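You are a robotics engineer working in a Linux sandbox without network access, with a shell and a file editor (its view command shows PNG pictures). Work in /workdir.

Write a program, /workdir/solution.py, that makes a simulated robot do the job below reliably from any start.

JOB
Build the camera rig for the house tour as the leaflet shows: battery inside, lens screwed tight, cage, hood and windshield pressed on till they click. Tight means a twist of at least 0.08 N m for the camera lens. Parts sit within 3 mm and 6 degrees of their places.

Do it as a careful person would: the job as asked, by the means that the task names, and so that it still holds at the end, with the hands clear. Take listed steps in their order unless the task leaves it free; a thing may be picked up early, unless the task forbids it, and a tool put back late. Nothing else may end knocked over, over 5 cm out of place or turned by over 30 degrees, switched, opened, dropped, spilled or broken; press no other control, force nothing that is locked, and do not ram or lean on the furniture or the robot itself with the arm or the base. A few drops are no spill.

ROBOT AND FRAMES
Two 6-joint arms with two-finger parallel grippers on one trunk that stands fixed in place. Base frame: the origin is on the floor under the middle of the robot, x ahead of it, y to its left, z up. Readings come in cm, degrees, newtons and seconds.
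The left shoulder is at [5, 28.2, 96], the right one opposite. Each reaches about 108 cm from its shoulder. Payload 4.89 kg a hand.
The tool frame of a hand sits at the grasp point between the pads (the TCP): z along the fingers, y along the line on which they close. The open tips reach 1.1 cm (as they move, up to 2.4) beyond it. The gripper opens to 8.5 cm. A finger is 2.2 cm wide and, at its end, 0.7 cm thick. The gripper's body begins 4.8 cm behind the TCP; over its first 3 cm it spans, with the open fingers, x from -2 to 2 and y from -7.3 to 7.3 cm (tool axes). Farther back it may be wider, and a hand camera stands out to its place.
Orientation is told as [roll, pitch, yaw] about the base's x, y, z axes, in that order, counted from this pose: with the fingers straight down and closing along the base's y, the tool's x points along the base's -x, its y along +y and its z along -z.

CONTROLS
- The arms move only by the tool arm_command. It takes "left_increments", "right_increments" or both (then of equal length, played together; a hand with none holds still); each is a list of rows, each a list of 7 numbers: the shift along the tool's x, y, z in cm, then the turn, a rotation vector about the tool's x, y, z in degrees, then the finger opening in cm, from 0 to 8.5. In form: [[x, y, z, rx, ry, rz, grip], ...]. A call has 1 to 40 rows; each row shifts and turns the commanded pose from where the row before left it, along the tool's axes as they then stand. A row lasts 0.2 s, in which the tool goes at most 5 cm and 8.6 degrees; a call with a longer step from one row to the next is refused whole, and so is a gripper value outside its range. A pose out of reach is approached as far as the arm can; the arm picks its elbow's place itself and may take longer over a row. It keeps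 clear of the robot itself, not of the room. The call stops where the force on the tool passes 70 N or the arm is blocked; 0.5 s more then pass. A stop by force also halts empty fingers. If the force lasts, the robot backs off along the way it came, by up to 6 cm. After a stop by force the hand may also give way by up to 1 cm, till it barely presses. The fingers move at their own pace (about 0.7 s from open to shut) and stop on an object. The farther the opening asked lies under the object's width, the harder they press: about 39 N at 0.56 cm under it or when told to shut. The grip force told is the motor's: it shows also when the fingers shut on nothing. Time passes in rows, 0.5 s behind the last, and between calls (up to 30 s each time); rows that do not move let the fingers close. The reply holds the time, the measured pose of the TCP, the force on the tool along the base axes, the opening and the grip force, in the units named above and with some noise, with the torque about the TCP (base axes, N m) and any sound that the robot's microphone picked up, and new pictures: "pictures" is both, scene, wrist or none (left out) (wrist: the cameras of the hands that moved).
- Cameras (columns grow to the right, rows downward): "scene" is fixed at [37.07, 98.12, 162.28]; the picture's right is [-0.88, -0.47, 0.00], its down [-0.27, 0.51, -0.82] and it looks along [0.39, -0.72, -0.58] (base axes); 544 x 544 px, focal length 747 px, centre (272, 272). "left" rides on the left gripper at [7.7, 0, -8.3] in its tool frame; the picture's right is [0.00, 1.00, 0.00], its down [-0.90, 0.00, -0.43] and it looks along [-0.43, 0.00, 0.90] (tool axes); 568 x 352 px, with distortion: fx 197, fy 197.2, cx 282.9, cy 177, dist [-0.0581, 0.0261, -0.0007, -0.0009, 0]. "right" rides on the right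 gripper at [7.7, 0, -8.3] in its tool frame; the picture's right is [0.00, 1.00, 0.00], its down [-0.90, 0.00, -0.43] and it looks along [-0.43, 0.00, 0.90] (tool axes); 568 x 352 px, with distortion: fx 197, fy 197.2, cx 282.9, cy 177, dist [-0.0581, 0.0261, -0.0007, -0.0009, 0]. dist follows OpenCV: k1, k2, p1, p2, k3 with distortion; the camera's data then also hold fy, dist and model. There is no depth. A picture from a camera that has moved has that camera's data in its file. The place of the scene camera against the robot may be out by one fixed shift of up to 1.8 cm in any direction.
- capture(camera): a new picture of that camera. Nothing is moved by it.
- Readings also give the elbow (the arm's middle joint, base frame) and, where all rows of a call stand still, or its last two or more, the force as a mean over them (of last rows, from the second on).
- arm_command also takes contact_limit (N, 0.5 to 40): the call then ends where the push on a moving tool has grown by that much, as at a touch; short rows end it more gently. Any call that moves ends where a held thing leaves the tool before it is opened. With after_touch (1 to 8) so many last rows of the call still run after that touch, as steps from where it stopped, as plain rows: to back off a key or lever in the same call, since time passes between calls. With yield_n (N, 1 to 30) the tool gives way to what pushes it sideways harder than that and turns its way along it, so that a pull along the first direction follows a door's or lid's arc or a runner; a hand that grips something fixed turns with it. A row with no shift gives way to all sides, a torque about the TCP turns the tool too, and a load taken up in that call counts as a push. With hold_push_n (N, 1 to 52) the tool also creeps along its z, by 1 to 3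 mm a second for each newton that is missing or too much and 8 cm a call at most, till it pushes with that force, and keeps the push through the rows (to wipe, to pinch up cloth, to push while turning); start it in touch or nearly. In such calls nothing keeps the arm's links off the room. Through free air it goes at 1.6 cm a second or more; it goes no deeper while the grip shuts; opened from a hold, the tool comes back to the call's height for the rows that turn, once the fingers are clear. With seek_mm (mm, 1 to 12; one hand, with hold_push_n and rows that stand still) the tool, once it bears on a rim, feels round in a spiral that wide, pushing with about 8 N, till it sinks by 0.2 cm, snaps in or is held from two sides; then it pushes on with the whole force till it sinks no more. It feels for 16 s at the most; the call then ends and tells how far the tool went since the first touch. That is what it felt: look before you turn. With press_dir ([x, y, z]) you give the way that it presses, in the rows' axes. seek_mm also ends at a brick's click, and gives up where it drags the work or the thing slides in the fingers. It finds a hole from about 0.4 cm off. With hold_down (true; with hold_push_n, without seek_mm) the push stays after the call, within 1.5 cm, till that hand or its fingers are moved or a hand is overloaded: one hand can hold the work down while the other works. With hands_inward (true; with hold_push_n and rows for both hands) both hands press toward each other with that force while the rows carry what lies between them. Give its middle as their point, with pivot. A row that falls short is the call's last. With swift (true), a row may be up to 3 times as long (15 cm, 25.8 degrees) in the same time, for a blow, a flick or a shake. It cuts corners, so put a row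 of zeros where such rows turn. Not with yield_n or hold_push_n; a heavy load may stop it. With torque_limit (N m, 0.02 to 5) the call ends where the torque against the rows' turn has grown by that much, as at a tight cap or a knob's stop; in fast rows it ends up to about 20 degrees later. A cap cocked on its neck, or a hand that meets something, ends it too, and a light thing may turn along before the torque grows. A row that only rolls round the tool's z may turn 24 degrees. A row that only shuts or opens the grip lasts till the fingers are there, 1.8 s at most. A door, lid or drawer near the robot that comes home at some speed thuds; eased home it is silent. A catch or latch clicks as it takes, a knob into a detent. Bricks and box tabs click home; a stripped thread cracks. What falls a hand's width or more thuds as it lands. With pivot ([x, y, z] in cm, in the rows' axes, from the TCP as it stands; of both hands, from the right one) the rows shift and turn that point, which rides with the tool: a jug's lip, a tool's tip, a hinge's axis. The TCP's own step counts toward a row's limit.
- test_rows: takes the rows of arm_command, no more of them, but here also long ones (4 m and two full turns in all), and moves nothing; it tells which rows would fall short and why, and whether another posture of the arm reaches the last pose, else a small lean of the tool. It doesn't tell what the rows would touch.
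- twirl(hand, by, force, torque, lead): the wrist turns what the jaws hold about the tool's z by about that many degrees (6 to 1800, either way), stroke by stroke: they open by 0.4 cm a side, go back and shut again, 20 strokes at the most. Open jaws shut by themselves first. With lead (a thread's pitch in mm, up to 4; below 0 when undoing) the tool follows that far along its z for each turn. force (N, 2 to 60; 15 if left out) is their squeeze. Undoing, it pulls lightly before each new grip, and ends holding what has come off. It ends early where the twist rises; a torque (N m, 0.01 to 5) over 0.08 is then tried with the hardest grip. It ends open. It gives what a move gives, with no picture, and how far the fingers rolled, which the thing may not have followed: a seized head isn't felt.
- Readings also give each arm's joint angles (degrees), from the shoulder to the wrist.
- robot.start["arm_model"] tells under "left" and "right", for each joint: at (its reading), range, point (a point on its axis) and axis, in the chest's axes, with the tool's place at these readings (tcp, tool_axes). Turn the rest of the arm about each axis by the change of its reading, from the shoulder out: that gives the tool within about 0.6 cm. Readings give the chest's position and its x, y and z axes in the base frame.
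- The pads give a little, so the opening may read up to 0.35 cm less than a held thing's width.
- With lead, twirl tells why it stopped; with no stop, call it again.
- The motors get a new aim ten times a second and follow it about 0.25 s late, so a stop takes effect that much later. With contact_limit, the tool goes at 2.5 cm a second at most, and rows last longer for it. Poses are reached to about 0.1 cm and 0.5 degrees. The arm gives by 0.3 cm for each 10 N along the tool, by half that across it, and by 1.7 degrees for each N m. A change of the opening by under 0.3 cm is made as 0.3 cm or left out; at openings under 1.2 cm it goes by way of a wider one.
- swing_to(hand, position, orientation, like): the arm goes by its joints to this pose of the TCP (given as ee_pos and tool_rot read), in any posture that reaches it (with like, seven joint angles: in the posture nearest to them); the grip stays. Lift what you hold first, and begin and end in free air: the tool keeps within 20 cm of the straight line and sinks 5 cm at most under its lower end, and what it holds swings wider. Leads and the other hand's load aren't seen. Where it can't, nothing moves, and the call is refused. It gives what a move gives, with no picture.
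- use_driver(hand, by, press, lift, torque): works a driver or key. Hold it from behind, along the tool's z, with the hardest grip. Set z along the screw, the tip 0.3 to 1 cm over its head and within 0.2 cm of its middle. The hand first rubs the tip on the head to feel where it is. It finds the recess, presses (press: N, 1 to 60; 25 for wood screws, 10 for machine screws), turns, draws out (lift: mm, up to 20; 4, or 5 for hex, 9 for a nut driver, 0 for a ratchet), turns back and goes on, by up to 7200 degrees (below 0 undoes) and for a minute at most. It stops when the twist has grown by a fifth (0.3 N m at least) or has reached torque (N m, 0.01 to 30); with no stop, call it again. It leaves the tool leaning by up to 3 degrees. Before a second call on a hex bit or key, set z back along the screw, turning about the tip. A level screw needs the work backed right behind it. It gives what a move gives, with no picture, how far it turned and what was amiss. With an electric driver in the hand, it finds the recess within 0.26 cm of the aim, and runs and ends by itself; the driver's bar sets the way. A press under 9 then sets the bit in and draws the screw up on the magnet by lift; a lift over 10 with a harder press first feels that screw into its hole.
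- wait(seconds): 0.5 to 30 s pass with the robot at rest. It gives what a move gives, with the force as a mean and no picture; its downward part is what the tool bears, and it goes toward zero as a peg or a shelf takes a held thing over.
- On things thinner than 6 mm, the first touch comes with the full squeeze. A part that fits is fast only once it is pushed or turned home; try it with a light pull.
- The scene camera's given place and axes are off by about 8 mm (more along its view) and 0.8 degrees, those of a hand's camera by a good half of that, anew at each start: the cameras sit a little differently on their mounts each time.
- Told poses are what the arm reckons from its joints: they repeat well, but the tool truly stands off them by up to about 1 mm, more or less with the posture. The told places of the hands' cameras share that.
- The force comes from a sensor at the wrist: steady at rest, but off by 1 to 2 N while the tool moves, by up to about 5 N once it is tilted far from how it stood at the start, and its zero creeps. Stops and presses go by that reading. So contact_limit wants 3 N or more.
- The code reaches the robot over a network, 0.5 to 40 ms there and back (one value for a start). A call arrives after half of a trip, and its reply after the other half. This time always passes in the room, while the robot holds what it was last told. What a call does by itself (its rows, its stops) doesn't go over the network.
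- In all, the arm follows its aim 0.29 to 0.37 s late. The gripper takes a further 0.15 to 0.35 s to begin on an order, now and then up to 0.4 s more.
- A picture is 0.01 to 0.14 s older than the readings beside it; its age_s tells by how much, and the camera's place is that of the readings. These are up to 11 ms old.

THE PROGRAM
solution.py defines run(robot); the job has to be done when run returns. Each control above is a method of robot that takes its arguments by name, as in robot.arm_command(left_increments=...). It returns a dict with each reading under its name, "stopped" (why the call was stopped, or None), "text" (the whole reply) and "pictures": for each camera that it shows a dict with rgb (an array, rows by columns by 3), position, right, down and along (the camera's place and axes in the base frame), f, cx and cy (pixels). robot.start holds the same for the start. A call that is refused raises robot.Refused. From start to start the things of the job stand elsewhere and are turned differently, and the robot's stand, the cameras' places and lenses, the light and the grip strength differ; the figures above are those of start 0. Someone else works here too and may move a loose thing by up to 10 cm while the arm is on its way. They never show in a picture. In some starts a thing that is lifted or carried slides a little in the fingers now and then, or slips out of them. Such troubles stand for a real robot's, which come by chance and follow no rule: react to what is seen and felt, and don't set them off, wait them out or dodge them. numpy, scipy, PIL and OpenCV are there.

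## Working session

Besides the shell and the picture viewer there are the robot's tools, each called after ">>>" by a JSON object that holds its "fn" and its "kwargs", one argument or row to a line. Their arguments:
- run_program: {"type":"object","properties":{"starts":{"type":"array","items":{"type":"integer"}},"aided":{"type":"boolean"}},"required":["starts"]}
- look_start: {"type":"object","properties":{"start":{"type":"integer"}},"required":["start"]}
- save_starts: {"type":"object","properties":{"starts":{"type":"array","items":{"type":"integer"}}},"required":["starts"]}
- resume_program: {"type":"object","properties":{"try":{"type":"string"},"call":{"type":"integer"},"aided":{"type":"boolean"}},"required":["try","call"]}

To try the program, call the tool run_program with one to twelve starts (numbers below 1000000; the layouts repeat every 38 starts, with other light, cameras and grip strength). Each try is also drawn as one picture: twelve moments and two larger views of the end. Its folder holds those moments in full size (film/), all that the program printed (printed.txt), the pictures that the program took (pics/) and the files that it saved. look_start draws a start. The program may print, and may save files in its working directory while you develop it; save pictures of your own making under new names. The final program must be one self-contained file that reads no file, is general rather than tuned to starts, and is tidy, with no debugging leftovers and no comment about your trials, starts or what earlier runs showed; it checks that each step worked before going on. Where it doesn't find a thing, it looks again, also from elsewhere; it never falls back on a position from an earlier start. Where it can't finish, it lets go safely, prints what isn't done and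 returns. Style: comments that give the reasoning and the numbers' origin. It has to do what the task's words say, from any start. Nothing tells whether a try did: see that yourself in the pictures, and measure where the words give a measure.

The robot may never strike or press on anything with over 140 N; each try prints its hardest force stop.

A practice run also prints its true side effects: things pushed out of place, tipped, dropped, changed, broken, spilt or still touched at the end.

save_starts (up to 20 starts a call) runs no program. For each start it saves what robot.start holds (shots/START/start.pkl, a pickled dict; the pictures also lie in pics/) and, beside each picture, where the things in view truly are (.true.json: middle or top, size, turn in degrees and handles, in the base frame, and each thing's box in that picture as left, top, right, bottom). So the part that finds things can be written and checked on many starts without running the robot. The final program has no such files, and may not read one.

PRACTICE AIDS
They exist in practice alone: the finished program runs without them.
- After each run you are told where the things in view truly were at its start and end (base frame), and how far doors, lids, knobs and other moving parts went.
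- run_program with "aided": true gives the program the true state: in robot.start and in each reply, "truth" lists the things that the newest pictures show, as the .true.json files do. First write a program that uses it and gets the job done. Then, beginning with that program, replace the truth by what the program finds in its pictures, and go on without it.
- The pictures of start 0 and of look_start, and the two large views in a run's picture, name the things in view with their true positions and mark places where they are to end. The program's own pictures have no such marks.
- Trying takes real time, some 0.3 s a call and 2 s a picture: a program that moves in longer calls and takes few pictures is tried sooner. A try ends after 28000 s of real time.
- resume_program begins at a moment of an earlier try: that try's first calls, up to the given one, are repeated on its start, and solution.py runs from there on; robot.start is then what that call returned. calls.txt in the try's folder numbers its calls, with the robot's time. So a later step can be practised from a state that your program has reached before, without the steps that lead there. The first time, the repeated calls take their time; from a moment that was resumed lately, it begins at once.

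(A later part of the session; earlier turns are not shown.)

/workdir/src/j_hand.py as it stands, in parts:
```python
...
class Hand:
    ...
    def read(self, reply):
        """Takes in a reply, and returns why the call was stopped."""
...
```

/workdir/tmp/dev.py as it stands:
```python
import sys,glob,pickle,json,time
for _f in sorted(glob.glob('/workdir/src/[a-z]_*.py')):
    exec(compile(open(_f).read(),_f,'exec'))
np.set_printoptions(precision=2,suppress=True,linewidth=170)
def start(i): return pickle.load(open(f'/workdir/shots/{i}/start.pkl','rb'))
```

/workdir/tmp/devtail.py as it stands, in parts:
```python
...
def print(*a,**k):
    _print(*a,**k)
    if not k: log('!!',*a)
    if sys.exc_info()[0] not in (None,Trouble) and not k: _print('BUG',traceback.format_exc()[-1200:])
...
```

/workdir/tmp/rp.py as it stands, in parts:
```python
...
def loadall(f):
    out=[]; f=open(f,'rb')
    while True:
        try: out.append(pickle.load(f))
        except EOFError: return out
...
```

```bash
cd /workdir && cat src/e_parts.py; cat tmp/rp.py; cat tmp/devtail.py
```

```text
# ----------------------------------------------------------------------------------------------
# The things of the job. Sizes are measured from close pictures and with the gripper's jaws.
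# ----------------------------------------------------------------------------------------------

TABLE_TOP, BOARD_TOP = 74.0, 74.8
FILTER_SLOT = shift(-7, -7.5, 0.8) @ turn(Z, 90)        # on the right board


def tripod_solids():
    """The origin is on the table under the column; the single leg points back, along +y."""
    solids = walls((3.56, 2.96), (2.5, 1.9), (5.2, 10.0), BLACK)
    solids += [box(3.56, 2.96, (4.0, 5.2), BLACK),
               Turned([(0, 2.4), (2.4, 2.4), (2.4, 4.0), (0, 4.0)], BLACK)]
    leg = [(r, y, z) for r, width, heights in ((1.5, 2.24, (2.2, 3.83)), (9.23, 1.42, (0.4, 1.08)))
           for y in span(width) for z in heights]
    return solids + [Block(apply(turn(Z, a), leg), GREY) for a in (90, 210, 330)]


def cage_solids():
    """The origin is under the skirt; the round socket is at -x, the square shoe at +x."""
    return (walls((4.58, 3.98), (3.66, 3.06), (0, 2.85), RED)
            + walls((3.66, 3.06), (2.8, 2.2), (1.15, 2.85), RED)
            + walls((6.48, 3.98), (5.73, 3.33), (3.4, 4.57), RED)
            + walls((2.38, 2.38), (1.48, 1.48), (3.4, 4.97), METAL, (6.9, 0))
            + [box(16.4, 3.98, (2.85, 3.4), RED),
               Turned([(1.3, 3.4), (1.3, 5.18), (0.86, 5.18), (0.86, 3.4)], BLACK, (-6.7, 0))])


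def camera_solids():
    """The origin is on the back; the lens mount faces +z, the red button +y."""
    button = [(1.7 + 0.52 * np.cos(a), y, 1.58 + 0.52 * np.sin(a))
              for a in np.radians(np.arange(22.5, 360, 45)) for y in (2.7, 2.8)]
    return [box(5.6, 5.54, (0, 3.19), PALE), box(4.37, (-1.31, 2.36), (-0.02, 0), BLACK),
            Turned([(1.64, 3.19), (1.64, 3.2), (0, 3.2)], BLACK, (0, 0.57)),
            Turned([(1.19, 3.2), (1.19, 3.62), (0, 3.62)], METAL, (0, 0.57)),
            Turned([(0.82, 3.62), (0.82, 3.72), (0, 3.72)], GREEN, (0, 0.57)), Block(button, RED)]


def light_solids():
    """The origin is under the foot; the panel and the rails for the filter face -y."""
    solids = [box(1.38, 1.38, (0, 2.16), BLACK), box(5.38, (-1.0, 1.16), (2.16, 6.44), BLACK),
              box(4.75, (-1.7, -1.0), (2.16, 2.55), BLACK),
              box(4.75, (-1.7, -1.41), (2.55, 2.89), BLACK),
              box(4.0, (-1.02, -1.0), (2.86, 6.26), PANEL)]
    for side in (1, -1):
        solids += [box((side * 2.375, side * 2.69), (-1.7, -1.0), (2.16, 6.44), BLACK),
                   box((side * 2.04, side * 2.375), (-1.7, -1.41), (2.89, 6.44), BLACK)]
    return solids


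def ring(outer, inner, top, centre):
    return Turned([(outer, 0.8), (outer, top), (inner, top), (inner, 0.8)], BOARD, centre)


SOLIDS = {
    "table": [box(80, 125, (-3, 0), TABLE)],
    "left board": [box(25, 24, (0, 0.8), BOARD),
                   *walls((2.95, 3.55), (1.95, 2.55), (0.8, 2.0), BOARD, (-7, -7))],
    "right board": [box(25, 24, (0, 0.8), BOARD), ring(1.65, 0.85, 2.4, (6, -1)),
                    ring(0.65, 0, 2.0, (6, -8)),
                    *walls((2.5, 2.5), (1.5, 1.5), (0.8, 2.2), BOARD, (6, 7)),
                    *walls((1.4, 5.7), (0.4, 4.7), (0.8, 2.0), BOARD, (-7, -7.5))],
    "leaflet": [box((0.5, 19.5), 42, (0, 0.15), PAPER), box((14, 14.2), 26, (0, 24), PAPER),
                Block([(x + d, y, z) for y in span(42.1) for x, z in ((0, 0.1), (14.9, 26.6))
                       for d in (0, 0.15)], PAPER)],
    "tripod": tripod_solids(),
    "battery": [box(2.4, 1.8, (0, 6.2), BLUE)],
    "cage": cage_solids(),
    "camera": camera_solids(),
    "lens": [Turned([(0, 0.65), (1.22, 0.65), (1.22, 0), (1.61, 0), (1.66, 2.0)], BLACK),
             Turned([(1.66, 2.0), (1.66, 2.2)], METAL),
             Turned([(1.66, 2.2), (1.62, 2.36), (1.33, 2.36), (1.33, 3.0), (1.1, 3.0)], BLACK),
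             Turned([(1.1, 3.0), (0, 3.05)], GLASS)],
    "hood": [Turned([(1.45, 0), (1.81, 0), (1.81, 0.72), (2.04, 0.72), (2.04, 2.0), (1.68, 2.0),
                     (1.68, 0.8), (1.45, 0.8), (1.45, 0)], GREY)],
    "light": light_solids(),
    "filter": [Block([(side * x, y, z) for side in (1, -1) for y in span(0.28)
                      for x, z in ((2.3, 0), (2.3, 4.82), (1.91, 5.32))], ORANGE)],
    "microphone": [Turned([(0, 0), (0.77, 0), (0.77, 3.82)], BLACK),
                   Turned([(0, 3.82), (1.1, 3.82), (1.1, 4.25), (0.8, 4.25), (0.8, 7.85),
                           (0.6, 8.15), (0, 8.15)], METAL)],
    "windshield": [Turned([(0, 3.9), (0.85, 3.9), (0.85, 0), (1.4, 0), (1.69, 0.42), (1.69, 4.14),
                           (1.55, 4.79), (1.18, 5.39), (0, 5.7)], YELLOW)],
}
BULKS = {
    "table": crate(80, 125, (-74, 0)),
    "left board": crate(25, 24, (0, 0.8)) + crate(2.95, 3.55, (0, 2.0)).at(shift(-7, -7)),
    "right board": sum((crate(x, y, (0, top)).at(shift(*centre)) for x, y, top, centre in (
        (25, 24, 0.8, (0, 0)), (3.3, 3.3, 2.4, (6, -1)), (1.3, 1.3, 2.0, (6, -8)),
        (2.5, 2.5, 2.2, (6, 7)), (1.4, 5.7, 2.0, (-7, -7.5)))), NOTHING),
    "leaflet": crate((0, 9), 42, (0, 30.5)).at(turn(Y, 29.3)) + crate((8, 19.5), 42, (0, 14)),
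    "tripod": sum((crate(8.6, 2.24, 1.2).at(turn(Z, a) @ shift(5.0, 0, 2.0) @ turn(Y, 19.5))
                   for a in (90, 210, 330)), crate(3.56, 2.96, (4, 10)) + crate(4.8, 4.8, (0, 4))),
    "battery": crate(2.4, 1.8, (0, 6.2)),
    "cage": (crate(4.58, 3.98, (0, 2.85)) + crate(16.4, 3.98, (2.85, 3.4))
             + crate(6.48, 3.98, (3.4, 4.57)) + crate((5.71, 8.09), 2.38, (3.4, 4.97))
             + crate((-8.0, -5.4), 2.6, (3.4, 5.18))),
    "camera": (crate(5.6, 5.54, (0, 3.2)) + crate(2.4, (-0.63, 1.77), (3.2, 3.72))
               + crate((0.8, 2.6), (2.7, 2.9), (0.7, 2.5))),     # no finger may near the button
    "lens": drum(1.66, (0, 3.0)),
    "hood": drum(2.04, (0, 2.0)),
    "light": sum((crate(x, (-1.7, -1.0), z) for x, z in (
        (5.38, (2.16, 2.89)), ((2.04, 2.69), (2.16, 6.44)), ((-2.69, -2.04), (2.16, 6.44)))),
        crate(1.38, 1.38, (0, 2.16)) + crate(5.38, (-1.0, 1.16), (2.16, 6.44))),
    "filter": crate(4.6, 0.28, (0, 5.32)),
    "microphone": crate(1.6, 1.6, (0, 8.15)) + crate(2.2, 2.2, (3.65, 4.45)),
    "windshield": drum(1.69, (0, 5.7)),
}


class Thing:
    """Something on the table. spins: how many turns about its z leave it the same. ups: which of
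    its own directions may point up when it lies about; with none it only ever stands flat."""

    def __init__(self, name, spins=1, ups=(), yaws=range(0, 360, 15)):
        self.name, self.shape, self.bulk, self.ups = name, Shape(SOLIDS[name]), BULKS[name], ups
        self.symmetries = turn(Z, np.arange(0, 360, 360 / spins))
        self.stances = np.zeros((0, 4, 4))
        for up in ups or [Z]:
            for T in turn(Z, yaws) @ inv(frame((0, 0, 0), up, Y if up[0] else X)):
                if not (gap(T @ self.symmetries, self.stances[:, None])[1] < 1).any():
                    self.stances = np.r_[self.stances, [T]]
        self.pose, self.doubted = None, False
        self.views = []         # the pictures that show it where it is now

    @property
    def middle(self):
        return apply(self.pose, self.shape.middle)

    @property
    def upended(self):
        return self.pose @ shift(z=self.shape.high[2]) @ turn(Y, 180)

    def like(self, T, other):
        """Of the poses that look just like T, the one that is nearest to the other."""
        if len(self.symmetries) > 2:
            return frame(T[:3, 3], T[:3, 2], align(other[:3, 2], T[:3, 2])[:3, :3] @ other[:3, 0])
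        return (T @ self.symmetries)[gap(T @ self.symmetries, other)[1].argmin()]
exec(open('/workdir/tmp/dev.py').read())
from PIL import Image
def loadall(f):
    out=[]; f=open(f,'rb')
    while True:
        try: out.append(pickle.load(f))
        except EOFError: return out
def v6(D): return np.r_[D[:3,3],turn_vector(D)]
class Run:
    def __init__(s,pat):
        s.dir=sorted(glob.glob('/workdir/runs/'+pat))[-1]
        s.rec=loadall(s.dir+'/rec.pkl'); s.start=s.rec[0]; s.Refused=KeyError
        try: s.states=loadall(s.dir+'/states.pkl')
        except FileNotFoundError: s.states=[]
        s.job=Job(s); s.pic=dict(zip([i for i,r in enumerate(s.rec) if i and r[0]=='capture'][::-1],sorted(glob.glob(s.dir+'/pics/*.png'),key=lambda f:int(f.split('/')[-1].split('_')[0]))[::-1])); s.pic=dict(sorted(s.pic.items()))
    def restore(s,n,tag=None):
        st=[x for x in s.states if x[0]<=n and (tag is None or x[1]==tag)][-1][2]; s.set(st); return s.job
    def set(s,st):
        J=s.job; named={t.name:t for t in [J.table,J.leaflet,*J.boards,*J.parts]}
        for k,t in named.items():
            t.pose,t.on,t.fast=st.get(k,(None,0,0))
        for h in J.hands:
            v=st[h.side]; h.eye.error,h.eye.gain,l,h.grasp,h.opening=v[:5]; h.load=named[l] if l else None
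            if len(v)>5: h.T,h.q,h.width=v[5:]
    def readings(s,n):
        k=n
        while k>0 and 'left_ee_pos' not in s.rec[k][2]: k-=1
        for h in s.job.hands:
            l=h.load; h.load=None; h.read(s.rec[k][2]); h.load=l
    def capture(s,camera):
        p=dict(s.rec[s.n][2]['pictures'][camera]); p['rgb']=np.array(Image.open(s.pic[s.n]).convert('RGB'))
        return {'pictures':{camera:p}}
    def view(s,n):
        s.n=n; side=s.rec[n][1]['camera']; s.readings(n)
        return s.job.look(s.job.hands[side=='right'])
def overlay(view,things,scene,zoom=2,centre=None,size=None,col=((0,255,0),(255,0,255),(0,255,255),(255,255,0))):
    im=cv2.resize(view.rgb,None,fx=zoom,fy=zoom,interpolation=cv2.INTER_CUBIC)
    for i,t in enumerate(things):
        e=Edges(view,t.shape,t.pose,view.robot_bulk,[x for x in scene if x is not t])
        for p in (view.project(apply(t.pose,e.points))+.5)*zoom-.5: cv2.circle(im,(int(round(p[0])),int(round(p[1]))),0 if zoom<3 else 1,col[i%4],-1)
    if centre is not None:
        c=(view.project(centre)*zoom).astype(int); im=np.pad(im,((size,size),(size,size),(0,0))); c=np.clip(c,0,np.array(im.shape[1::-1])-2*size)+size
        im=im[c[1]-size//2:c[1]+size//2,c[0]-size//2:c[0]+size//2]
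    return im
def save(ims,n=None,f='/workdir/tmp/a.png'):
    n=n or len(ims); ims=list(ims)+[0*ims[0]]*(-len(ims)%n)
    Image.fromarray(np.vstack([np.hstack(ims[i:i+n]) for i in range(0,len(ims),n)])).save(f)
def caps(R,a,b): return [n for n in R.pic if a<=n<=b]
def shot(R,n,names,zoom=3,size=380,fitit=None):
    J=R.restore(n); v=R.view(n); P={p.name:p for p in J.parts}
    for h in J.hands:
        if h.load: h.load.pose=h.T@inv(h.grasp)
    ts=[P[k] for k in names]
    return overlay(v,ts,J.scene,zoom,ts[0].middle,size)
def path(R,n):
    name,k,c=R.rec[n]
    if name!='arm_command': return None,None,None
    side='left' if 'left_increments' in k else 'right'; R.readings(n-1); h=R.job.hands[side=='right']; T=h.T; out=[T]
    for r in k[side+'_increments']:
        for _ in range(4): T=T@small_move(np.array(r[:6])/4); out.append(T)
    return h,np.array(out),h.width
PROFILE=0
RESUME=None
import pickle, time, copy, traceback, sys
np.set_printoptions(precision=2,suppress=True,linewidth=200)
_LOG=open('log.txt','w') if not globals().get('REPLAY') else sys.stdout
_N=[0]; _T0=time.time()
def log(*a): print(_N[0],*a,file=_LOG,flush=True)
class Rec:
    def __init__(s,robot):
        s.r=robot; s.start=robot.start; s.Refused=robot.Refused; s.f=open('rec.pkl','wb'); pickle.dump(pickle.load(open('/workdir/runs/'+RESUME[0]+'/rec.pkl','rb')) if RESUME else robot.start,s.f)
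    def __getattr__(s,name):
        def call(**k):
            r=getattr(s.r,name)(**k); _N[0]+=1
            c=dict(r); c['pictures']={a:{x:y for x,y in b.items() if x!='rgb'} for a,b in (r.get('pictures') or {}).items()}
            pickle.dump((name,k,c),s.f); s.f.flush()
            ex=[l.split('): the force on the tool changed by as')[0][:150] for l in r['text'].split('\n') if l and not l.startswith(('left_','right_','chest','t:')) and 'joints allow' not in l and 'so far:' not in l] if name!='capture' else []
            if ex:
                h=k.get('hand') or ('left' if 'left_increments' in k else 'right')
                log('   >',name,h[0],{a:b for a,b in k.items() if 'incr' not in a},r[h+'_contact_force'],ex)
            return r
        return call
def v6(D): return np.r_[D[:3,3],turn_vector(D)]
def hook(cls,name,before=None,after=None):
    f=getattr(cls,name)
    def g(s,*a,**k):
        m=before(s,*a) if before else None
        r=f(s,*a,**k)
        if after: after(s,r,m,*a)
        return r
    setattr(cls,name,g)
_fit=fit; LAST={}
def fit(*a,**k):
    r=_fit(*a,**k); LAST.update({t.name:round(float(x),2) for t,x in r.items()}); return r
hook(Bench,'find',after=lambda s,r,m,t,v:log('find',t.name,'%.2f'%r,t.middle,t.pose[2,:3]))
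hook(Bench,'first_survey',after=lambda s,r,m:log('eyes',*[v6(h.eye.error) for h in s.hands],'%.0fs'%(time.time()-_T0)))
hook(Planner,'plan',after=lambda s,r,m,p,g:r and log('plan',p.name,r[0].side,'held' if r[0].load else 'w%.1f lean %.0f'%(r[1].width,angle_between(r[2][:3,2],-Z)),'final' if r[4] else ('rest',r[3][:3,3],r[3][2,:3]),'%.0fs'%(time.time()-_T0)))
hook(Bench,'confirm',lambda s,p,v:p.pose,lambda s,r,m,p,v:log(' confirm',v6(inv(m)@p.pose),LAST[p.name]))
hook(Planner,'plan_shove',after=lambda s,r,m,p:r and log('shove',p.name,r[0].side,r[1][:3,3],r[1][:3,2],r[2]))
hook(Job,'close_on',after=lambda s,r,m,h,p,*a:log(' closed',p.name,h.width))
hook(Bench,'measure_load',lambda s,h,*a:(h.load.pose,h.load.host and h.load.host.pose),lambda s,r,m,h,*a:log(' load',v6(inv(m[0])@h.load.pose),'%.2f'%r[h.load],*(['host',v6(inv(m[1])@h.load.host.pose),'%.2f'%r[h.load.host],'rel',v6(inv(h.load.home)@h.load.pose)] if h.load.host in r else [])))
def _line(s,goal,step=2.0,f=Hand.line,**k):
    r=f(s,goal,step,**k); p=s.load
    if p and p.host and p.host.on and step<0.15 and gap(p.pose,p.home)[0]<6: log('  at',v6(inv(p.home)@p.pose))
    return r
Hand.line=_line
def _seated(s,part,views,f=Bench.check_seat):
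    global fit
    g=fit; got=[]
    def spy(*a,**k):
        r=g(*a,**k); got.append(v6(inv(part.home)@part.pose)); got.append('%.2f g%.1f'%(r[part],s.evidence(part,views)[0])); return r
    fit=spy
    try: r=f(s,part,views)
    finally: fit=g
    log(' SEATED' if part.on else ' UNSEATED',part.name,*got); return r
Bench.check_seat=_seated
_ST=open('states.pkl','wb')
def state(s): return {t.name:(t.pose,getattr(t,'on',0),getattr(t,'fast',0)) for t in s.scene}|{h.side:(h.eye.error,h.eye.gain,h.load and h.load.name,h.grasp,h.opening,h.T,h.q,h.width) for h in s.hands}
def dump(s,tag): pickle.dump((_N[0],tag,state(s)),_ST); _ST.flush()
hook(Job,'advance',lambda s,p:dump(s,'advance'))
hook(Bench,'look',after=lambda s,r,m,h:dump(s,h.side))
if RESUME:
    def _loadall(f):
        out=[]; f=open(f,'rb')
        while True:
            try: out.append(pickle.load(f))
            except EOFError: return out
    _D='/workdir/runs/'+RESUME[0]
    def _init(s,robot,f=Bench.__init__):
        rec=_loadall(_D+'/rec.pkl'); now=robot.start; robot.start=rec[0]; f(s,robot)
        st=[x for x in _loadall(_D+'/states.pkl') if x[0]<=RESUME[1]][-1][2]
        named={t.name:t for t in [s.table,s.leaflet,*s.boards,*s.parts]}
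        for k,t in named.items(): t.pose,t.on,t.fast=st.get(k,(None,0,0))
        for h in s.hands:
            h.eye.error,h.eye.gain,l,h.grasp,h.opening=st[h.side][:5]; h.load=None; h.read(now); h.aim=h.T
            if l and not h.empty: h.load=named[l]; h.hold=h.opening; h.read(now)
            elif l: named[l].pose=None
        s.surveys=1; s.tripod.seat=s.tripod.pose
    Bench.__init__=_init
_print=print
def print(*a,**k):
    _print(*a,**k)
    if not k: log('!!',*a)
    if sys.exc_info()[0] not in (None,Trouble) and not k: _print('BUG',traceback.format_exc()[-1200:])
_run=run
def run(robot):
    import cProfile; pr=cProfile.Profile(time.process_time) if PROFILE else None
    try:
        if pr: pr.runcall(_run,Rec(robot)); pr.dump_stats('prof.out')
        else: _run(Rec(robot))
    except Exception: print(traceback.format_exc()[-1500:])
    import resource; print('calls',_N[0],'%.0fs cpu %.0fs %.0f MB'%(time.time()-_T0,time.process_time(),resource.getrusage(0).ru_maxrss/1e3))
```

```bash
cd /workdir && cat > tmp/t90.py <<'E'
exec(open('/workdir/tmp/rp.py').read())
import glob
for d in sorted(glob.glob('/workdir/runs/'+sys.argv[1])):
    try: rec=loadall(d+'/rec.pkl')
    except Exception as e: continue
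    print(d.split('/')[-1])
    for n,r in enumerate(rec):
        if n and r[0]=='twirl':
            name,k,c=r; s=k['hand']
            if 'first' not in globals() or first!=d:
                first=d; p=[x for x in rec[1:n] if x[0]=='arm_command'][-1][2]
                print('    ',p[s+'_ee_pos'],p[s+'_tool_rot'],p[s+'_width'])
            print('  ',n,c[s+'_ee_pos'],c[s+'_tool_rot'],c[s+'_width'],c[s+'_gripper_force'],c[s+'_contact_force'],c['t'],[l[:110] for l in c['text'].split('\n') if l.startswith(('stopped','fingers','strokes'))])
E
python tmp/t90.py '065*' | cut -c1-330
```

```text
065_start155
     [72.4, 11.11, 89.66] [-164.1, -89.5, 165.3] 3.23
   233 [72.43, 11.1, 89.63] [-113.8, -89.6, 115.3] 4.83 0.0 [-4.3, -0.8, -0.8] 553.9 ['fingers rolled: 360.0', 'strokes: 4']
   234 [72.38, 11.1, 89.62] [-92.5, -89.4, 94.0] 4.83 0.0 [-5.0, -1.3, -0.6] 586.6 ['fingers rolled: 360.0', 'strokes: 4']
   235 [72.37, 11.1, 89.57] [91.3, -53.5, -88.9] 4.83 0.0 [-4.8, -1.7, -0.4] 615.0 ['fingers rolled: 254.0', 'strokes: 4', 'stopped: the twist at the wrist rose to the torque asked for']
065_start156
     [72.39, 0.1, 89.72] [-97.2, -89.8, 97.5] 3.28
   177 [72.47, 0.05, 89.69] [-38.9, -89.5, 39.7] 4.84 0.0 [1.4, 2.4, 1.2] 446.0 ['fingers rolled: 360.0', 'strokes: 4']
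   178 [72.57, 0.05, 89.71] [-78.9, -89.6, 79.4] 4.84 0.1 [1.7, 2.5, 1.2] 479.4 ['fingers rolled: 360.0', 'strokes: 4']
   179 [72.61, 0.03, 89.67] [89.9, -49.9, -88.8] 4.84 0.0 [1.8, 2.3, 1.4] 508.6 ['fingers rolled: 273.0', 'strokes: 4', 'stopped: the twist at the wrist rose to the torque asked for']
065_start157
     [71.29, 0.3, 89.74] [95.9, -88.8, -96.5] 3.29
   193 [71.36, 0.28, 89.57] [83.2, -89.2, -83.6] 4.85 0.1 [1.6, 4.9, -0.9] 441.7 ['fingers rolled: 360.0', 'strokes: 4']
   194 [71.29, 0.26, 89.53] [53.3, -89.0, -52.8] 4.88 0.0 [2.0, 4.8, -0.5] 473.3 ['fingers rolled: 360.0', 'strokes: 4']
   195 [71.27, 0.24, 89.62] [89.6, -41.4, -89.0] 4.88 0.0 [1.7, 4.3, -0.8] 502.4 ['fingers rolled: 254.0', 'strokes: 4', 'stopped: the twist at the wrist rose to the torque asked for']
065_start158
     [70.28, 5.17, 89.84] [82.0, -87.4, -80.9] 3.27
   224 [70.35, 5.08, 89.71] [70.1, -87.5, -67.6] 4.89 0.1 [3.1, 1.6, -4.3] 535.7 ['fingers rolled: 360.0', 'strokes: 4']
   225 [70.37, 5.1, 89.71] [59.3, -87.6, -57.0] 4.89 0.1 [3.7, 1.5, -3.8] 568.2 ['fingers rolled: 360.0', 'strokes: 4']
   226 [70.47, 5.13, 89.68] [88.5, -56.9, -85.6] 4.97 0.0 [3.5, 1.7, -3.5] 596.4 ['fingers rolled: 249.0', 'strokes: 4', 'stopped: the twist at the wrist rose to the torque asked for']
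065_start159
     [69.41, 0.14, 89.71] [-29.4, -88.4, 29.2] 2.77
   179 [69.41, 0.15, 89.66] [-34.6, -87.6, 33.9] 4.18 0.2 [-7.2, 3.4, 6.3] 443.1 ['fingers rolled: 360.0', 'strokes: 4']
   180 [69.4, 0.14, 89.65] [-37.9, -87.1, 37.4] 4.18 0.1 [-7.2, 3.6, 6.5] 474.2 ['fingers rolled: 360.0', 'strokes: 4']
   181 [69.19, -0.01, 89.88] [-84.4, -58.0, 85.4] 0.0 20.0 [-8.0, 3.2, 6.3] 496.0 ['fingers rolled: 150.0', 'strokes: 2', 'stopped: the grip shut on nothing']
   182 [69.19, -0.01, 89.88] [-84.4, -58.0, 85.4] 0.0 19.8 [-7.8, 3.2, 6.2] 498.2 ['fingers rolled: 0.0', 'strokes: 0', 'stopped: the jaws are shut, and hold nothing']
   183 [69.19, -0.01, 89.88] [-84.4, -58.0, 85.4] 0.0 20.0 [-7.9, 3.1, 6.2] 500.4 ['fingers rolled: 0.0', 'strokes: 0', 'stopped: the jaws are shut, and hold nothing']
   184 [69.19, -0.01, 89.88] [-84.4, -58.0, 85.4] 0.0 20.3 [-7.8, 3.3, 6.2] 502.6 ['fingers rolled: 0.0', 'strokes: 0', 'stopped: the jaws are shut, and hold nothing']
065_start160
     [71.32, -0.18, 89.62] [93.9, -89.1, -93.4] 3.28
   155 [71.35, -0.17, 89.62] [42.1, -89.5, -41.9] 4.84 0.1 [2.4, 1.2, 4.2] 385.0 ['fingers rolled: 360.0', 'strokes: 4']
   156 [71.41, -0.19, 89.6] [21.4, -89.8, -21.6] 4.88 0.1 [2.3, 0.9, 4.5] 416.4 ['fingers rolled: 360.0', 'strokes: 4']
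   157 [71.44, -0.18, 89.64] [88.8, -49.3, -90.1] 4.84 0.0 [2.4, 1.0, 4.2] 444.7 ['fingers rolled: 254.0', 'strokes: 4', 'stopped: the twist at the wrist rose to the torque asked for']
```

View /workdir/runs/065_start159/film/06_500s.png

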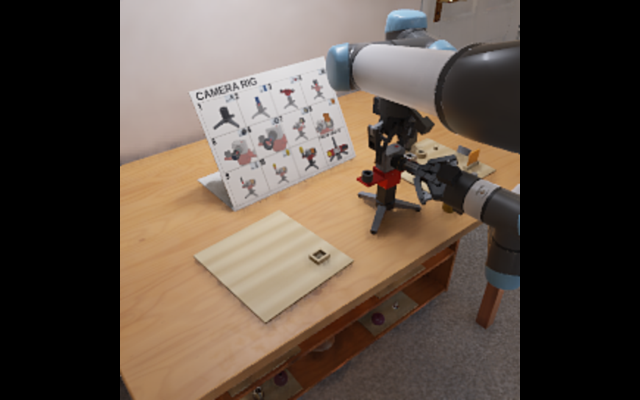

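```bash
cd /workdir && cat src/i_grasp.py; sed -n 1,400p src/l_plan.py
```

```text
# ----------------------------------------------------------------------------------------------
# The parts: where each belongs and how it can be gripped
# ----------------------------------------------------------------------------------------------

class Grip:
    """Poses of the TCP in a part's frame that close on the same two faces, with their costs.
    shut: the opening to ask for, which sets the squeeze. flush: the tips must reach the table."""

    def __init__(self, width, poses, costs, shut=0.0, flush=False):
        self.width, self.poses, self.costs = width, poses, costs
        self.shut, self.flush = shut, flush
        self.opening = min(width + 1.4, 8.5)
        self.bulk = finger_bulk(width + 0.1) + hand_bulk(self.opening)


def find_grasps(part, across, *extents):
    """The Grip on two faces of a box in the part's frame; across numbers the closing axis.

    For each direction of approach, in steps of 15 degrees, it keeps the fingertip positions with
    the best hold: of all, and of those that stay over the table or over the host's rim."""
    ends, closing = np.array([span(extent) for extent in extents], float), np.eye(3)[across]
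    grip = Grip(np.ptp(ends[across]), None, None, part.squeeze)
    ends[across] = ends[across].mean()
    cells = [np.linspace(a, b, int((b - a) / 0.2) + 1) for a, b in ends]
    face = np.array(list(itertools.product(*cells)))
    # A round part touches along a line, which holds about as well as a strip of 1.5 cm.
    cell_area = np.prod([b - a or 1.5 for a, b in np.delete(ends, across, 0)]) / len(face)
    floors = [(up, (part.shape.hull @ up).min() + margin) for up in part.ups or [Z]
              for margin in (0.25, 0.9)]
    floors += [(part.way, (part.shape.hull @ part.way).min() + part.rim + 0.2)]
    first = frame(ends.mean(1), np.roll(closing, 1), np.roll(closing, 2))
    poses, costs = [], []
    for F in (first @ turn(Y, a) @ turn(Z, b) for a in range(0, 360, 15) for b in (0, 180)):
        x, _, z = apply(inv(F), face).T
        tips = np.array(list(itertools.product(np.arange(-8, 9) * 0.35, [0],
                                               z.min() + np.arange(0.6, 5, 0.1))))
        aside, behind = 1.1 - np.abs(x - tips[:, :1]), tips[:, 2:] - z
        touch = np.clip(np.minimum(aside, np.minimum(behind, 3.76 - behind)) / 0.5, 0, 1)
        area = touch.sum(1) * cell_area
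        tips, touch, area = tips[area > 0.4], touch[area > 0.4], area[area > 0.4]
        # Weight and push twist the part in the jaws unless they pass through the touched patch.
        touch /= touch.sum(1, keepdims=True)
        arm = touch @ face - part.shape.middle * Z
        cost = (1.5 / area + 0.3 * np.abs(touch @ x - tips[:, 0])
                + 0.05 * np.linalg.norm(arm, axis=1)
                + 0.4 * np.linalg.norm(np.cross(arm, part.way), axis=1))
        tried = F @ pose(tips - fingertip(grip.width) * Z)
        for error in (-0.3, 0.3):       # the hand may come in this far to one side
            cost[grip.bulk.at(tried @ shift(error)).clearance(part.bulk, 0.1) < 0.04] = np.inf
        hands = grip.bulk.at(tried)
        above = [np.isfinite(cost)] + [-hands.reach(-up) >= floor for up, floor in floors]
        best = {np.where(a & b, cost, np.inf).argmin()
                for a, b in itertools.combinations_with_replacement(above, 2)
                if (a & b & above[0]).any()}
        poses += [tried[k] for k in sorted(best)]
        costs += [cost[k] for k in sorted(best)]
    grip.poses, grip.costs = np.array(poses), np.array(costs)
    return grip


def edge_grip():
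    """A filter that has fallen flat offers only its side edges, which get a gentle 18 N. The poses
    are 5 mm short of the table; the rest is felt."""
    poses = [frame((0, side * (0.36 + fingertip(4.6)), z), -side * Y, way * Z)
             for z in (3.6, 1.7) for side in (1, -1) for way in (1, -1)]
    return Grip(4.6, np.array(poses), np.full(8, 2.0), shut=4.1, flush=True)


class Part(Thing):
    """seat: its pose on its host. It comes off along way, in its own frame, and is clear of the
    host after rim cm. faces: for find_grasps. push: the force that makes it click, if it does.
    slack: how far over its seat it is guided so well that it may be let go, to slide home.
    weight: in N, as the wrist reads it."""

    def __init__(self, name, host, seat, rim, faces, spins=1, ups=(), way=Z, push=0, squeeze=0.0,
                 slack=0.0, weight=0.9):
        super().__init__(name, spins, ups)
        self.host, self.seat, self.rim, self.way, self.slack = host, seat, rim, way, slack
        self.faces, self.push, self.squeeze, self.weight = faces, push, squeeze, weight
        self.fastens = bool(push) or name == "lens"
        self.on = self.fast = False
        self.approaches, self.shoved_from = 0, []     # since it was last picked up or shoved

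    def grips(self):
        grips = [find_grasps(self, *faces) for faces in self.faces]
        return grips + [edge_grip()] if self.name == "filter" else grips

    @property
    def steady(self):
        """The stances that it may be set down in."""
        stances = self.stances
        if self.name == "filter":       # too thin to stand
            stances = stances[np.abs(stances[:, 2, 1]) > 0.9]
        if self.name == "camera":       # not on its button, nor on its mount
            stances = stances[(stances[:, 2, 1] > -0.5) & (stances[:, 2, 2] > -0.5)]
        return stances[::2]

    @property
    def home(self):
        return self.like(self.host.pose @ self.seat, self.pose)

    @property
    def height(self):
        """How far it is from its seat, along the way on."""
        return (inv(self.home) @ self.pose)[:3, 3] @ self.way

    @property
    def lodged(self):
        """Whether it sticks on or in its host, and so has to come off the way it goes on."""
        if self.pose is None or not (self.host and self.host.on):
            return False
        return bool(gap(self.pose, self.home)[0] < self.rim + 0.5 and angle_between(
            self.pose[:3, :3] @ self.way, self.home[:3, :3] @ self.way) < 35)


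def make_parts():
    """The parts in the leaflet's order. Seats and rims are the heights that the hand feels."""
    any_side, round_part = [Z, -Z, Y, -Y, X, -X], {"spins": 24, "ups": [Z, Y, -Z]}
    column, cell = (3.56, 2.96, (5.5, 10)), (2.4, 1.8, (0, 6.2))
    tripod = Part("tripod", None, None, 0, [(0, *column), (1, *column)], weight=4.0)
    battery = Part("battery", tripod, shift(z=5.2), 4.8, [(0, *cell), (1, *cell)], 2, [Z, Y, X],
                   slack=2.0)
    cage = Part("cage", tripod, shift(z=8.8), 1.2,
                [(1, 4.58, 3.98, (0, 4.57)), (0, 6.48, 3.98, (3.4, 4.57)),
                 (0, 4.58, 3.98, (0, 2.85))], ups=any_side[:4], push=24, weight=1.4)
    body = (5.6, 5.54, (0, 3.19))
    camera = Part("camera", cage, shift(0, 1.6, 6.2) @ turn(X, 90), 1.17, [(0, *body), (1, *body)],
                  ups=any_side, way=Y, weight=2.0)
    lens = Part("lens", camera, shift(0, 0.57, 3.2), 0.55, [(0, 3.32, 0, (0.5, 2.28))],
                **round_part)
    hood = Part("hood", lens, shift(z=2.38), 0.65, [(0, 4.08, 0, (0.72, 2.0))], push=19,
                **round_part)
    light = Part("light", cage, shift(6.9, 0, 3.4), 1.57,
                 [(1, 4.0, (-1.0, 1.16), (2.9, 6.44)), (0, 5.38, (-1.7, 1.16), (2.16, 6.44))]
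                 + [(1, rail, (-1.7, 1.16), (2.16, 6.44))
                    for rail in ((2.04, 2.69), (-2.69, -2.04))], ups=any_side)
    gel = Part("filter", light, shift(0, -1.21, 2.55), 3.89, [(1, 4.0, 0.28, (0, 5.32))], 2,
               [Z, Y, X], slack=2.0)
    microphone = Part("microphone", cage, shift(-6.7, 0, 3.4), 1.78,
                      [(0, 1.6, 0, (4.3, 7.85)), (0, 1.6, 0, (0, 3.8))], **round_part)
    windshield = Part("windshield", microphone, shift(z=4.25), 3.9, [(0, 3.38, 0, (0.42, 4.14))],
                      push=9, squeeze=2.3, **round_part)       # foam: 4 N at this opening
    return [tripod, battery, cage, camera, lens, hood, light, gel, microphone, windshield]


# ----------------------------------------------------------------------------------------------
# Planning: where the rig is built, and by which grasps and resting places a part gets onto it
# ----------------------------------------------------------------------------------------------

# While lens and hood go on, the other hand holds the camera from above, across its sides. Its own
# camera then stands out in front and sees the mount.
HOLD = frame((0, 1.6, 1.6), -Y, Z)
REGRASP = 2.0       # the cost of setting a part down on the way, on the scale of the grasps' costs
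WOBBLE = 0.3        # what is added for each cm that its middle is then over the table
CATCH = 90          # degrees that the lens is turned in one grip, for its thread to catch


def will_do(part, grasps):
    """Which grasps will do for mounting. The lens is turned about the hand's axis, and the
    fingertips must pass the tray's wall. The foam is led only if it is held near its mouth."""
    if part.name == "lens":
        aside = (grasps[..., :2, 3] * grasps[..., :2, 0]).sum(-1)   # the jaws centre the other way
        return ((angle_between(grasps[..., :3, 2], -Z) < 4) & (np.abs(aside) < 0.3)
                & (grasps[..., 2, 3] - fingertip(3.3) > 0.55))
    return finger_bulk(2.5).at(grasps).reach(-Z) > (-3.0 if part.squeeze else -np.inf)


def leaning(leans):
    """Orientations of the tool that lean by these angles: to eight sides, and rolled four ways."""
    return (turn(Z, range(0, 360, 45))[:, None, None] @ turn(X, leans)[:, None]
            @ turn(Z, range(0, 360, 90)) @ pose(axes=FINGERS_DOWN)).reshape(-1, 4, 4)


class Planner(Bench):
    def rig_place(self):
        """Between the boards, facing the robot and near the table's edge, since the wrist of the
        level hand that screws the lens on hangs low; not over parts that are picked up later."""
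        xs, ys, yaws = np.meshgrid(self.edge + np.arange(9, 24), np.arange(-14, 17.0),
                                   np.arange(-105, -59, 15))
        poses = pose(np.stack([xs, ys, 0 * xs + TABLE_TOP], -1)) @ turn(Z, yaws)
        poses = np.concatenate([poses.reshape(-1, 4, 4), [self.tripod.pose]])
        x, y, _ = poses[:, :3, 3].T
        yaw = angle_about(Z, X, poses[:, :3, 0])
        later = sum((part.bulk.at(part.pose) for part in self.parts[5:] if part.pose is not None),
                    NOTHING)
        feet = self.tripod.bulk.at(poses).clearance(self.clutter(self.table, self.tripod))
        shade = crate(19, (-6, 2), (0, 22)).at(poses).clearance(later, 8)
        screwing = (poses @ self.cage.seat @ self.camera.seat @ self.lens.seat
                    @ shift(z=3) @ turn(X, 180))
        rolling = drum(10.5, (-14.5, -8.5))     # the hand's camera, as the hand rolls
        level = np.array([hand.room(screwing, rolling, self.clutter(*self.parts[:5]))
                          for hand in self.hands])
        cost = (((x - 77) / 8) ** 2 + (y / 12) ** 2 + (wrap(yaw + 85) / 20) ** 2
                + (8 - shade) ** 2 / 25 + 2 * (2 - feet) ** 2
                + (2 - np.maximum(level, -1) + 3 * (level < 0.6)).sum(0))
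        cost[:-1] += 0.5 + 100 * (feet[:-1] < 0.3)      # a move has to be worth it
        return poses[cost[:-1].argmin() if self.tripod in self.loads else cost.argmin()]

    def ground_under(self, spot):
        """The height of the table, or of a board or its socket, at this spot."""
        eye = np.r_[spot[:2], TABLE_TOP + 3]
        return eye[2] - self.clutter(self.leaflet, *self.parts).cast(eye, -Z[None])[0]

    def openness(self, part, places):
        """How far these places on the table are from all that stands up, to 13 cm."""
        return crate(0, 0, (2, 20)).at(pose(places)).clearance(
            self.clutter(part, self.table, *self.boards), 13)

    def rests(self, part, stances):
        """Yields spot by spot, the near and roomy first, the part's poses in these stances."""
        xs, ys, zs = np.meshgrid(np.arange(62, 90, 1.5), np.arange(-50, 51, 1.5),
                                 (TABLE_TOP, BOARD_TOP))
        places = np.stack([xs, ys, zs], -1).reshape(-1, 3)
        radius = part.shape.radius + 0.3
        borne = np.zeros(len(places), bool)
        for thing, margin in ((self.table, radius + 3),
                              *((board, radius) for board in self.boards)):
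            local = apply(inv(thing.pose), places)
            borne |= ((np.abs(local[:, :2]) < thing.shape.high[:2] - margin).all(1)
                      & (np.abs(local[:, 2] - 0.8 * (thing in self.boards)) < 0.4))
        places = places[borne]
        places = places[
            drum(radius, (0.3, 12)).at(pose(places)).clearance(self.clutter(part)) > 0.1]
        merit = self.openness(part, places) - 0.12 * np.linalg.norm(places - part.middle, axis=1)
        stances = pose(-apply(stances, part.shape.middle[None])[:, 0] * [1, 1, 0]) @ stances
        stances[:, 2, 3] += 0.3 * (part.name == "filter") - lowest(part.shape, stances)
        while merit.max(initial=-np.inf) > -np.inf:
            best = places[merit.argmax()]
            yield pose(best) @ stances
            merit[np.linalg.norm(places - best, axis=1) < 10] = -np.inf

    def access(self, hand, part, grip, T, wanted, seated):
        """For each wanted grasp: the cost of gripping or letting go while the part is at T
        (infinite where it cannot be done), and which of its equal poses there is best for it."""
        places = T @ part.symmetries
        poses = places[:, None] @ grip.poses
        obstacles = self.clutter(part)
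        lift = (part.rim + HOVER) * (T[:3, :3] @ part.way) if seated else HOVER * Z
        lean = angle_between(poses[..., :3, 2], -Z) / 90
        cost = np.where(wanted & (lean < 1.07), 0.8 * lean ** 2, np.inf)
        if seated:
            cost[:, ~will_do(part, grip.poses)] = np.inf
        if seated and part in (self.lens, self.hood):
            obstacles += hand_bulk(7).at(self.camera.pose @ HOLD @ shift(z=-2))
            askew = angle_between(grip.poses[:, :3, 2], -Z)
            cost += np.abs(poses[..., 2, 0]) + askew / 20       # the two cameras see crosswise
            if part is self.lens:
                cost += hand.strain(hand.kin.inverse(poses @ turn(Z, CATCH))).reshape(cost.shape)
        cost += hand.strain(hand.kin.inverse(poses)).reshape(cost.shape)
        for moved, more in ((poses, NOTHING), (poses @ shift(z=-BACK / 2), NOTHING),
                            (poses @ shift(z=-BACK), part.bulk.at(T)),
                            (pose(lift / 2) @ poses, NOTHING), (pose(lift) @ poses, NOTHING)):
            open_ = np.isfinite(cost)
            gaps = hand.room(moved[open_], grip.bulk, obstacles + more)
            cost[open_] += np.where(gaps > 0.1, 0.12 / np.maximum(gaps, 0.1) - 0.06, np.inf)
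        return cost.min(0), places[cost.argmin(0)]

    def rest_for(self, hand, stances):
        """Where the held part is best set down just as it is held, with its middle low; a little
        over the ground, if the fingers reach past it. None if it cannot be done."""
        part, grip = hand.load, Grip(hand.width, hand.grasp[None], np.zeros(1))
        for spare in (0, 0.7, 1.4):
            for rests in itertools.islice(self.rests(part, stances), 12):
                costs, places = zip(*(self.access(hand, part, grip, T, True, False)
                                      for T in shift(z=spare) @ rests))
                costs = np.ravel(costs) + WOBBLE * apply(rests, part.shape.middle[None])[:, 0, 2]
                if np.isfinite(costs.min()):
                    return places[costs.argmin()][0]
        return None

    def plan(self, part, goal):
        """The first leg of the cheapest way to bring the part to the goal: the hand, its Grip, the
        TCP's pose for picking up, the pose to take the part to, and whether that is the goal.
        None if there is no way from where the part is."""
        options = [(hand, grip) for hand in self.hands for grip in part.grips]
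        options += [(hand, Grip(hand.width, hand.grasp[None], np.zeros(1)))
                    for hand in self.hands if hand.load is part]
        grasps = [(hand, grip, G) for hand, grip in options for G in grip.poses]
        holds = np.concatenate([grip.costs for _, grip in options])
        every, held = np.isfinite(holds), part in self.loads

        def access(T, wanted, seated=False):
            masks = np.split(wanted, np.cumsum([len(grip.poses) for _, grip in options]))
            results = [self.access(hand, part, grip, T, mask, seated)
                       for (hand, grip), mask in zip(options, masks)]
            return [np.concatenate(column) for column in zip(*results)]

        if held:
            here, starts = np.r_[holds[:-1] + np.inf, 0], [part.pose] * len(holds)
        else:
            here, starts = access(part.pose, every, part.lodged)
        there, ends = access(goal, every, part is not self.tripod)
        if part.slack:
            short = pose(part.slack * part.way)
            cost, places = access(goal @ short, np.isinf(there), True)
            ends = np.where(np.isinf(there)[:, None, None], places @ inv(short), ends)
            there = np.minimum(there, cost + 1)
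        if np.isinf(there).all():
            raise Trouble(f"no hand gets to the place of the {part.name}")
        to_go, costs, places, wobble = there, [], [], []
        spots = self.rests(part, part.steady) if np.isfinite(here).any() else ()
        for spot, rests in enumerate(spots):
            # A part that is in hand goes on as it is if it can; a dear way does if it has to.
            if (here + holds + to_go).min() < (20 if held and spot == 0 else 6 if spot < 4 else 99):
                break
            for T in rests:
                cost, place = access(T, every)
                costs.append(cost)
                places.append(place)
                wobble.append(WOBBLE * (apply(T, part.shape.middle)[2] - TABLE_TOP))
            to_go = there
            for _ in range(3):      # Bellman-Ford, for ways with up to three new grasps
                via = costs + ((costs + holds + to_go).min(1) + REGRASP + wobble)[:, None]
                to_go = np.minimum(there, via.min(0))
        total = here + holds + to_go
        best = total.argmin()
        if np.isinf(total[best]):
            return None
        (hand, grip, G), final = grasps[best], there[best] <= to_go[best]
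        end = ends[best] if final else places[via[:, best].argmin()][best]
        return hand, grip, starts[best] @ G, end, final

    def touch(self, spot, leans, stops):
        """The hand, and its pose, that best put the shut fingertips on a spot from above, or None.
        It needs room at each of the stops: pairs of an offset and of the obstacles there."""
        poses = leaning(leans)
        tips = apply(turn(Z, [0, 180]) @ shift(z=fingertip(0)), PAD_SHAPE.hull).reshape(-1, 3)
        tips = apply(poses, tips)
        low = tips[..., 2:] < tips[..., 2:].min(1, keepdims=True) + 0.05
        poses = pose(spot - (tips * low).sum(1) / low.sum(1)) @ poses
        stroke, best = unit(stops[-1][0] * [1, 1, 0]), (None, np.inf)
        for hand in self.hands:
            distance, angle = gap(hand.T, poses)
            cost = (poses[:, 2, 2] + hand.strain(hand.kin.inverse(poses))
                    + angle / 2000 + distance / 100
                    + np.abs(poses[:, :3, 0] @ stroke) / 3)     # the fingers' backs push squarely
            for offset, obstacles in stops:
                open_ = np.flatnonzero(np.isfinite(cost))
                gaps = hand.room(pose(offset) @ poses[open_], hand_bulk(0), obstacles)
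                cost[open_[gaps < 0.25]] = np.inf
            if cost.min() < best[1]:
                best = (hand, poses[cost.argmin()]), cost.min()
        return best[0]

    def plan_shove(self, part):
        """The hand, its pose on the ground behind the part, and its stroke; or None."""
        circle = turn(Z, range(0, 360, 20))[:, :3, 0]
        moves = np.vstack([length * circle for length in (3, 5, 7)])
        others, everything = self.clutter(part), self.clutter()
        level = BOARD_TOP if lowest(part.shape, part.pose) > BOARD_TOP - 0.35 else TABLE_TOP
        # Things that are as near as the pictures err count as touched, not as in the way.
        gaps = np.array([part.bulk.at(pose(share * moves + 0.4 * Z) @ part.pose).clearance(others)
                         for share in np.linspace(0, 1, 6)])
        places = np.c_[(part.middle + moves)[:, :2], np.full(len(moves), level)]
        free = (gaps.min(0) > min(gaps[0, 0], 0) - 0.15) & (places[:, 0] > self.edge + 6)
        round_it = crate(0, 0, (0.5, 2)).at(
            pose(places[:, None] + (part.shape.radius + 1) * circle))
        merit = (self.openness(part, places) - 0.3 * np.maximum(places[:, 0] - 85, 0)
                 + 20 * (round_it.clearance(others) > 0).reshape(len(moves), -1).mean(1))
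        for place in part.shoved_from:
            merit += np.minimum(np.linalg.norm((places - place)[:, :2], axis=1), 8)
        for move in moves[free][np.argsort(-merit[free])]:
            way = unit(move)
            spot = part.middle - way * (part.bulk.at(part.pose).reach(-way) + way @ part.middle + 2)
            spot[2] = max(level, self.ground_under(spot))
            stroke = move + 1.3 * way
            stops = [(0.4 * Z, everything), (HOVER * Z, everything), (stroke + HOVER * Z, others)]
            stops += [(share * stroke + 0.4 * Z, others) for share in (0.25, 0.5, 0.75, 1)]
            found = spot[2] < BOARD_TOP + 0.1 and self.touch(spot, (0, 25, 45, 65), stops)
            if found:
                return *found, stroke
        return None
```

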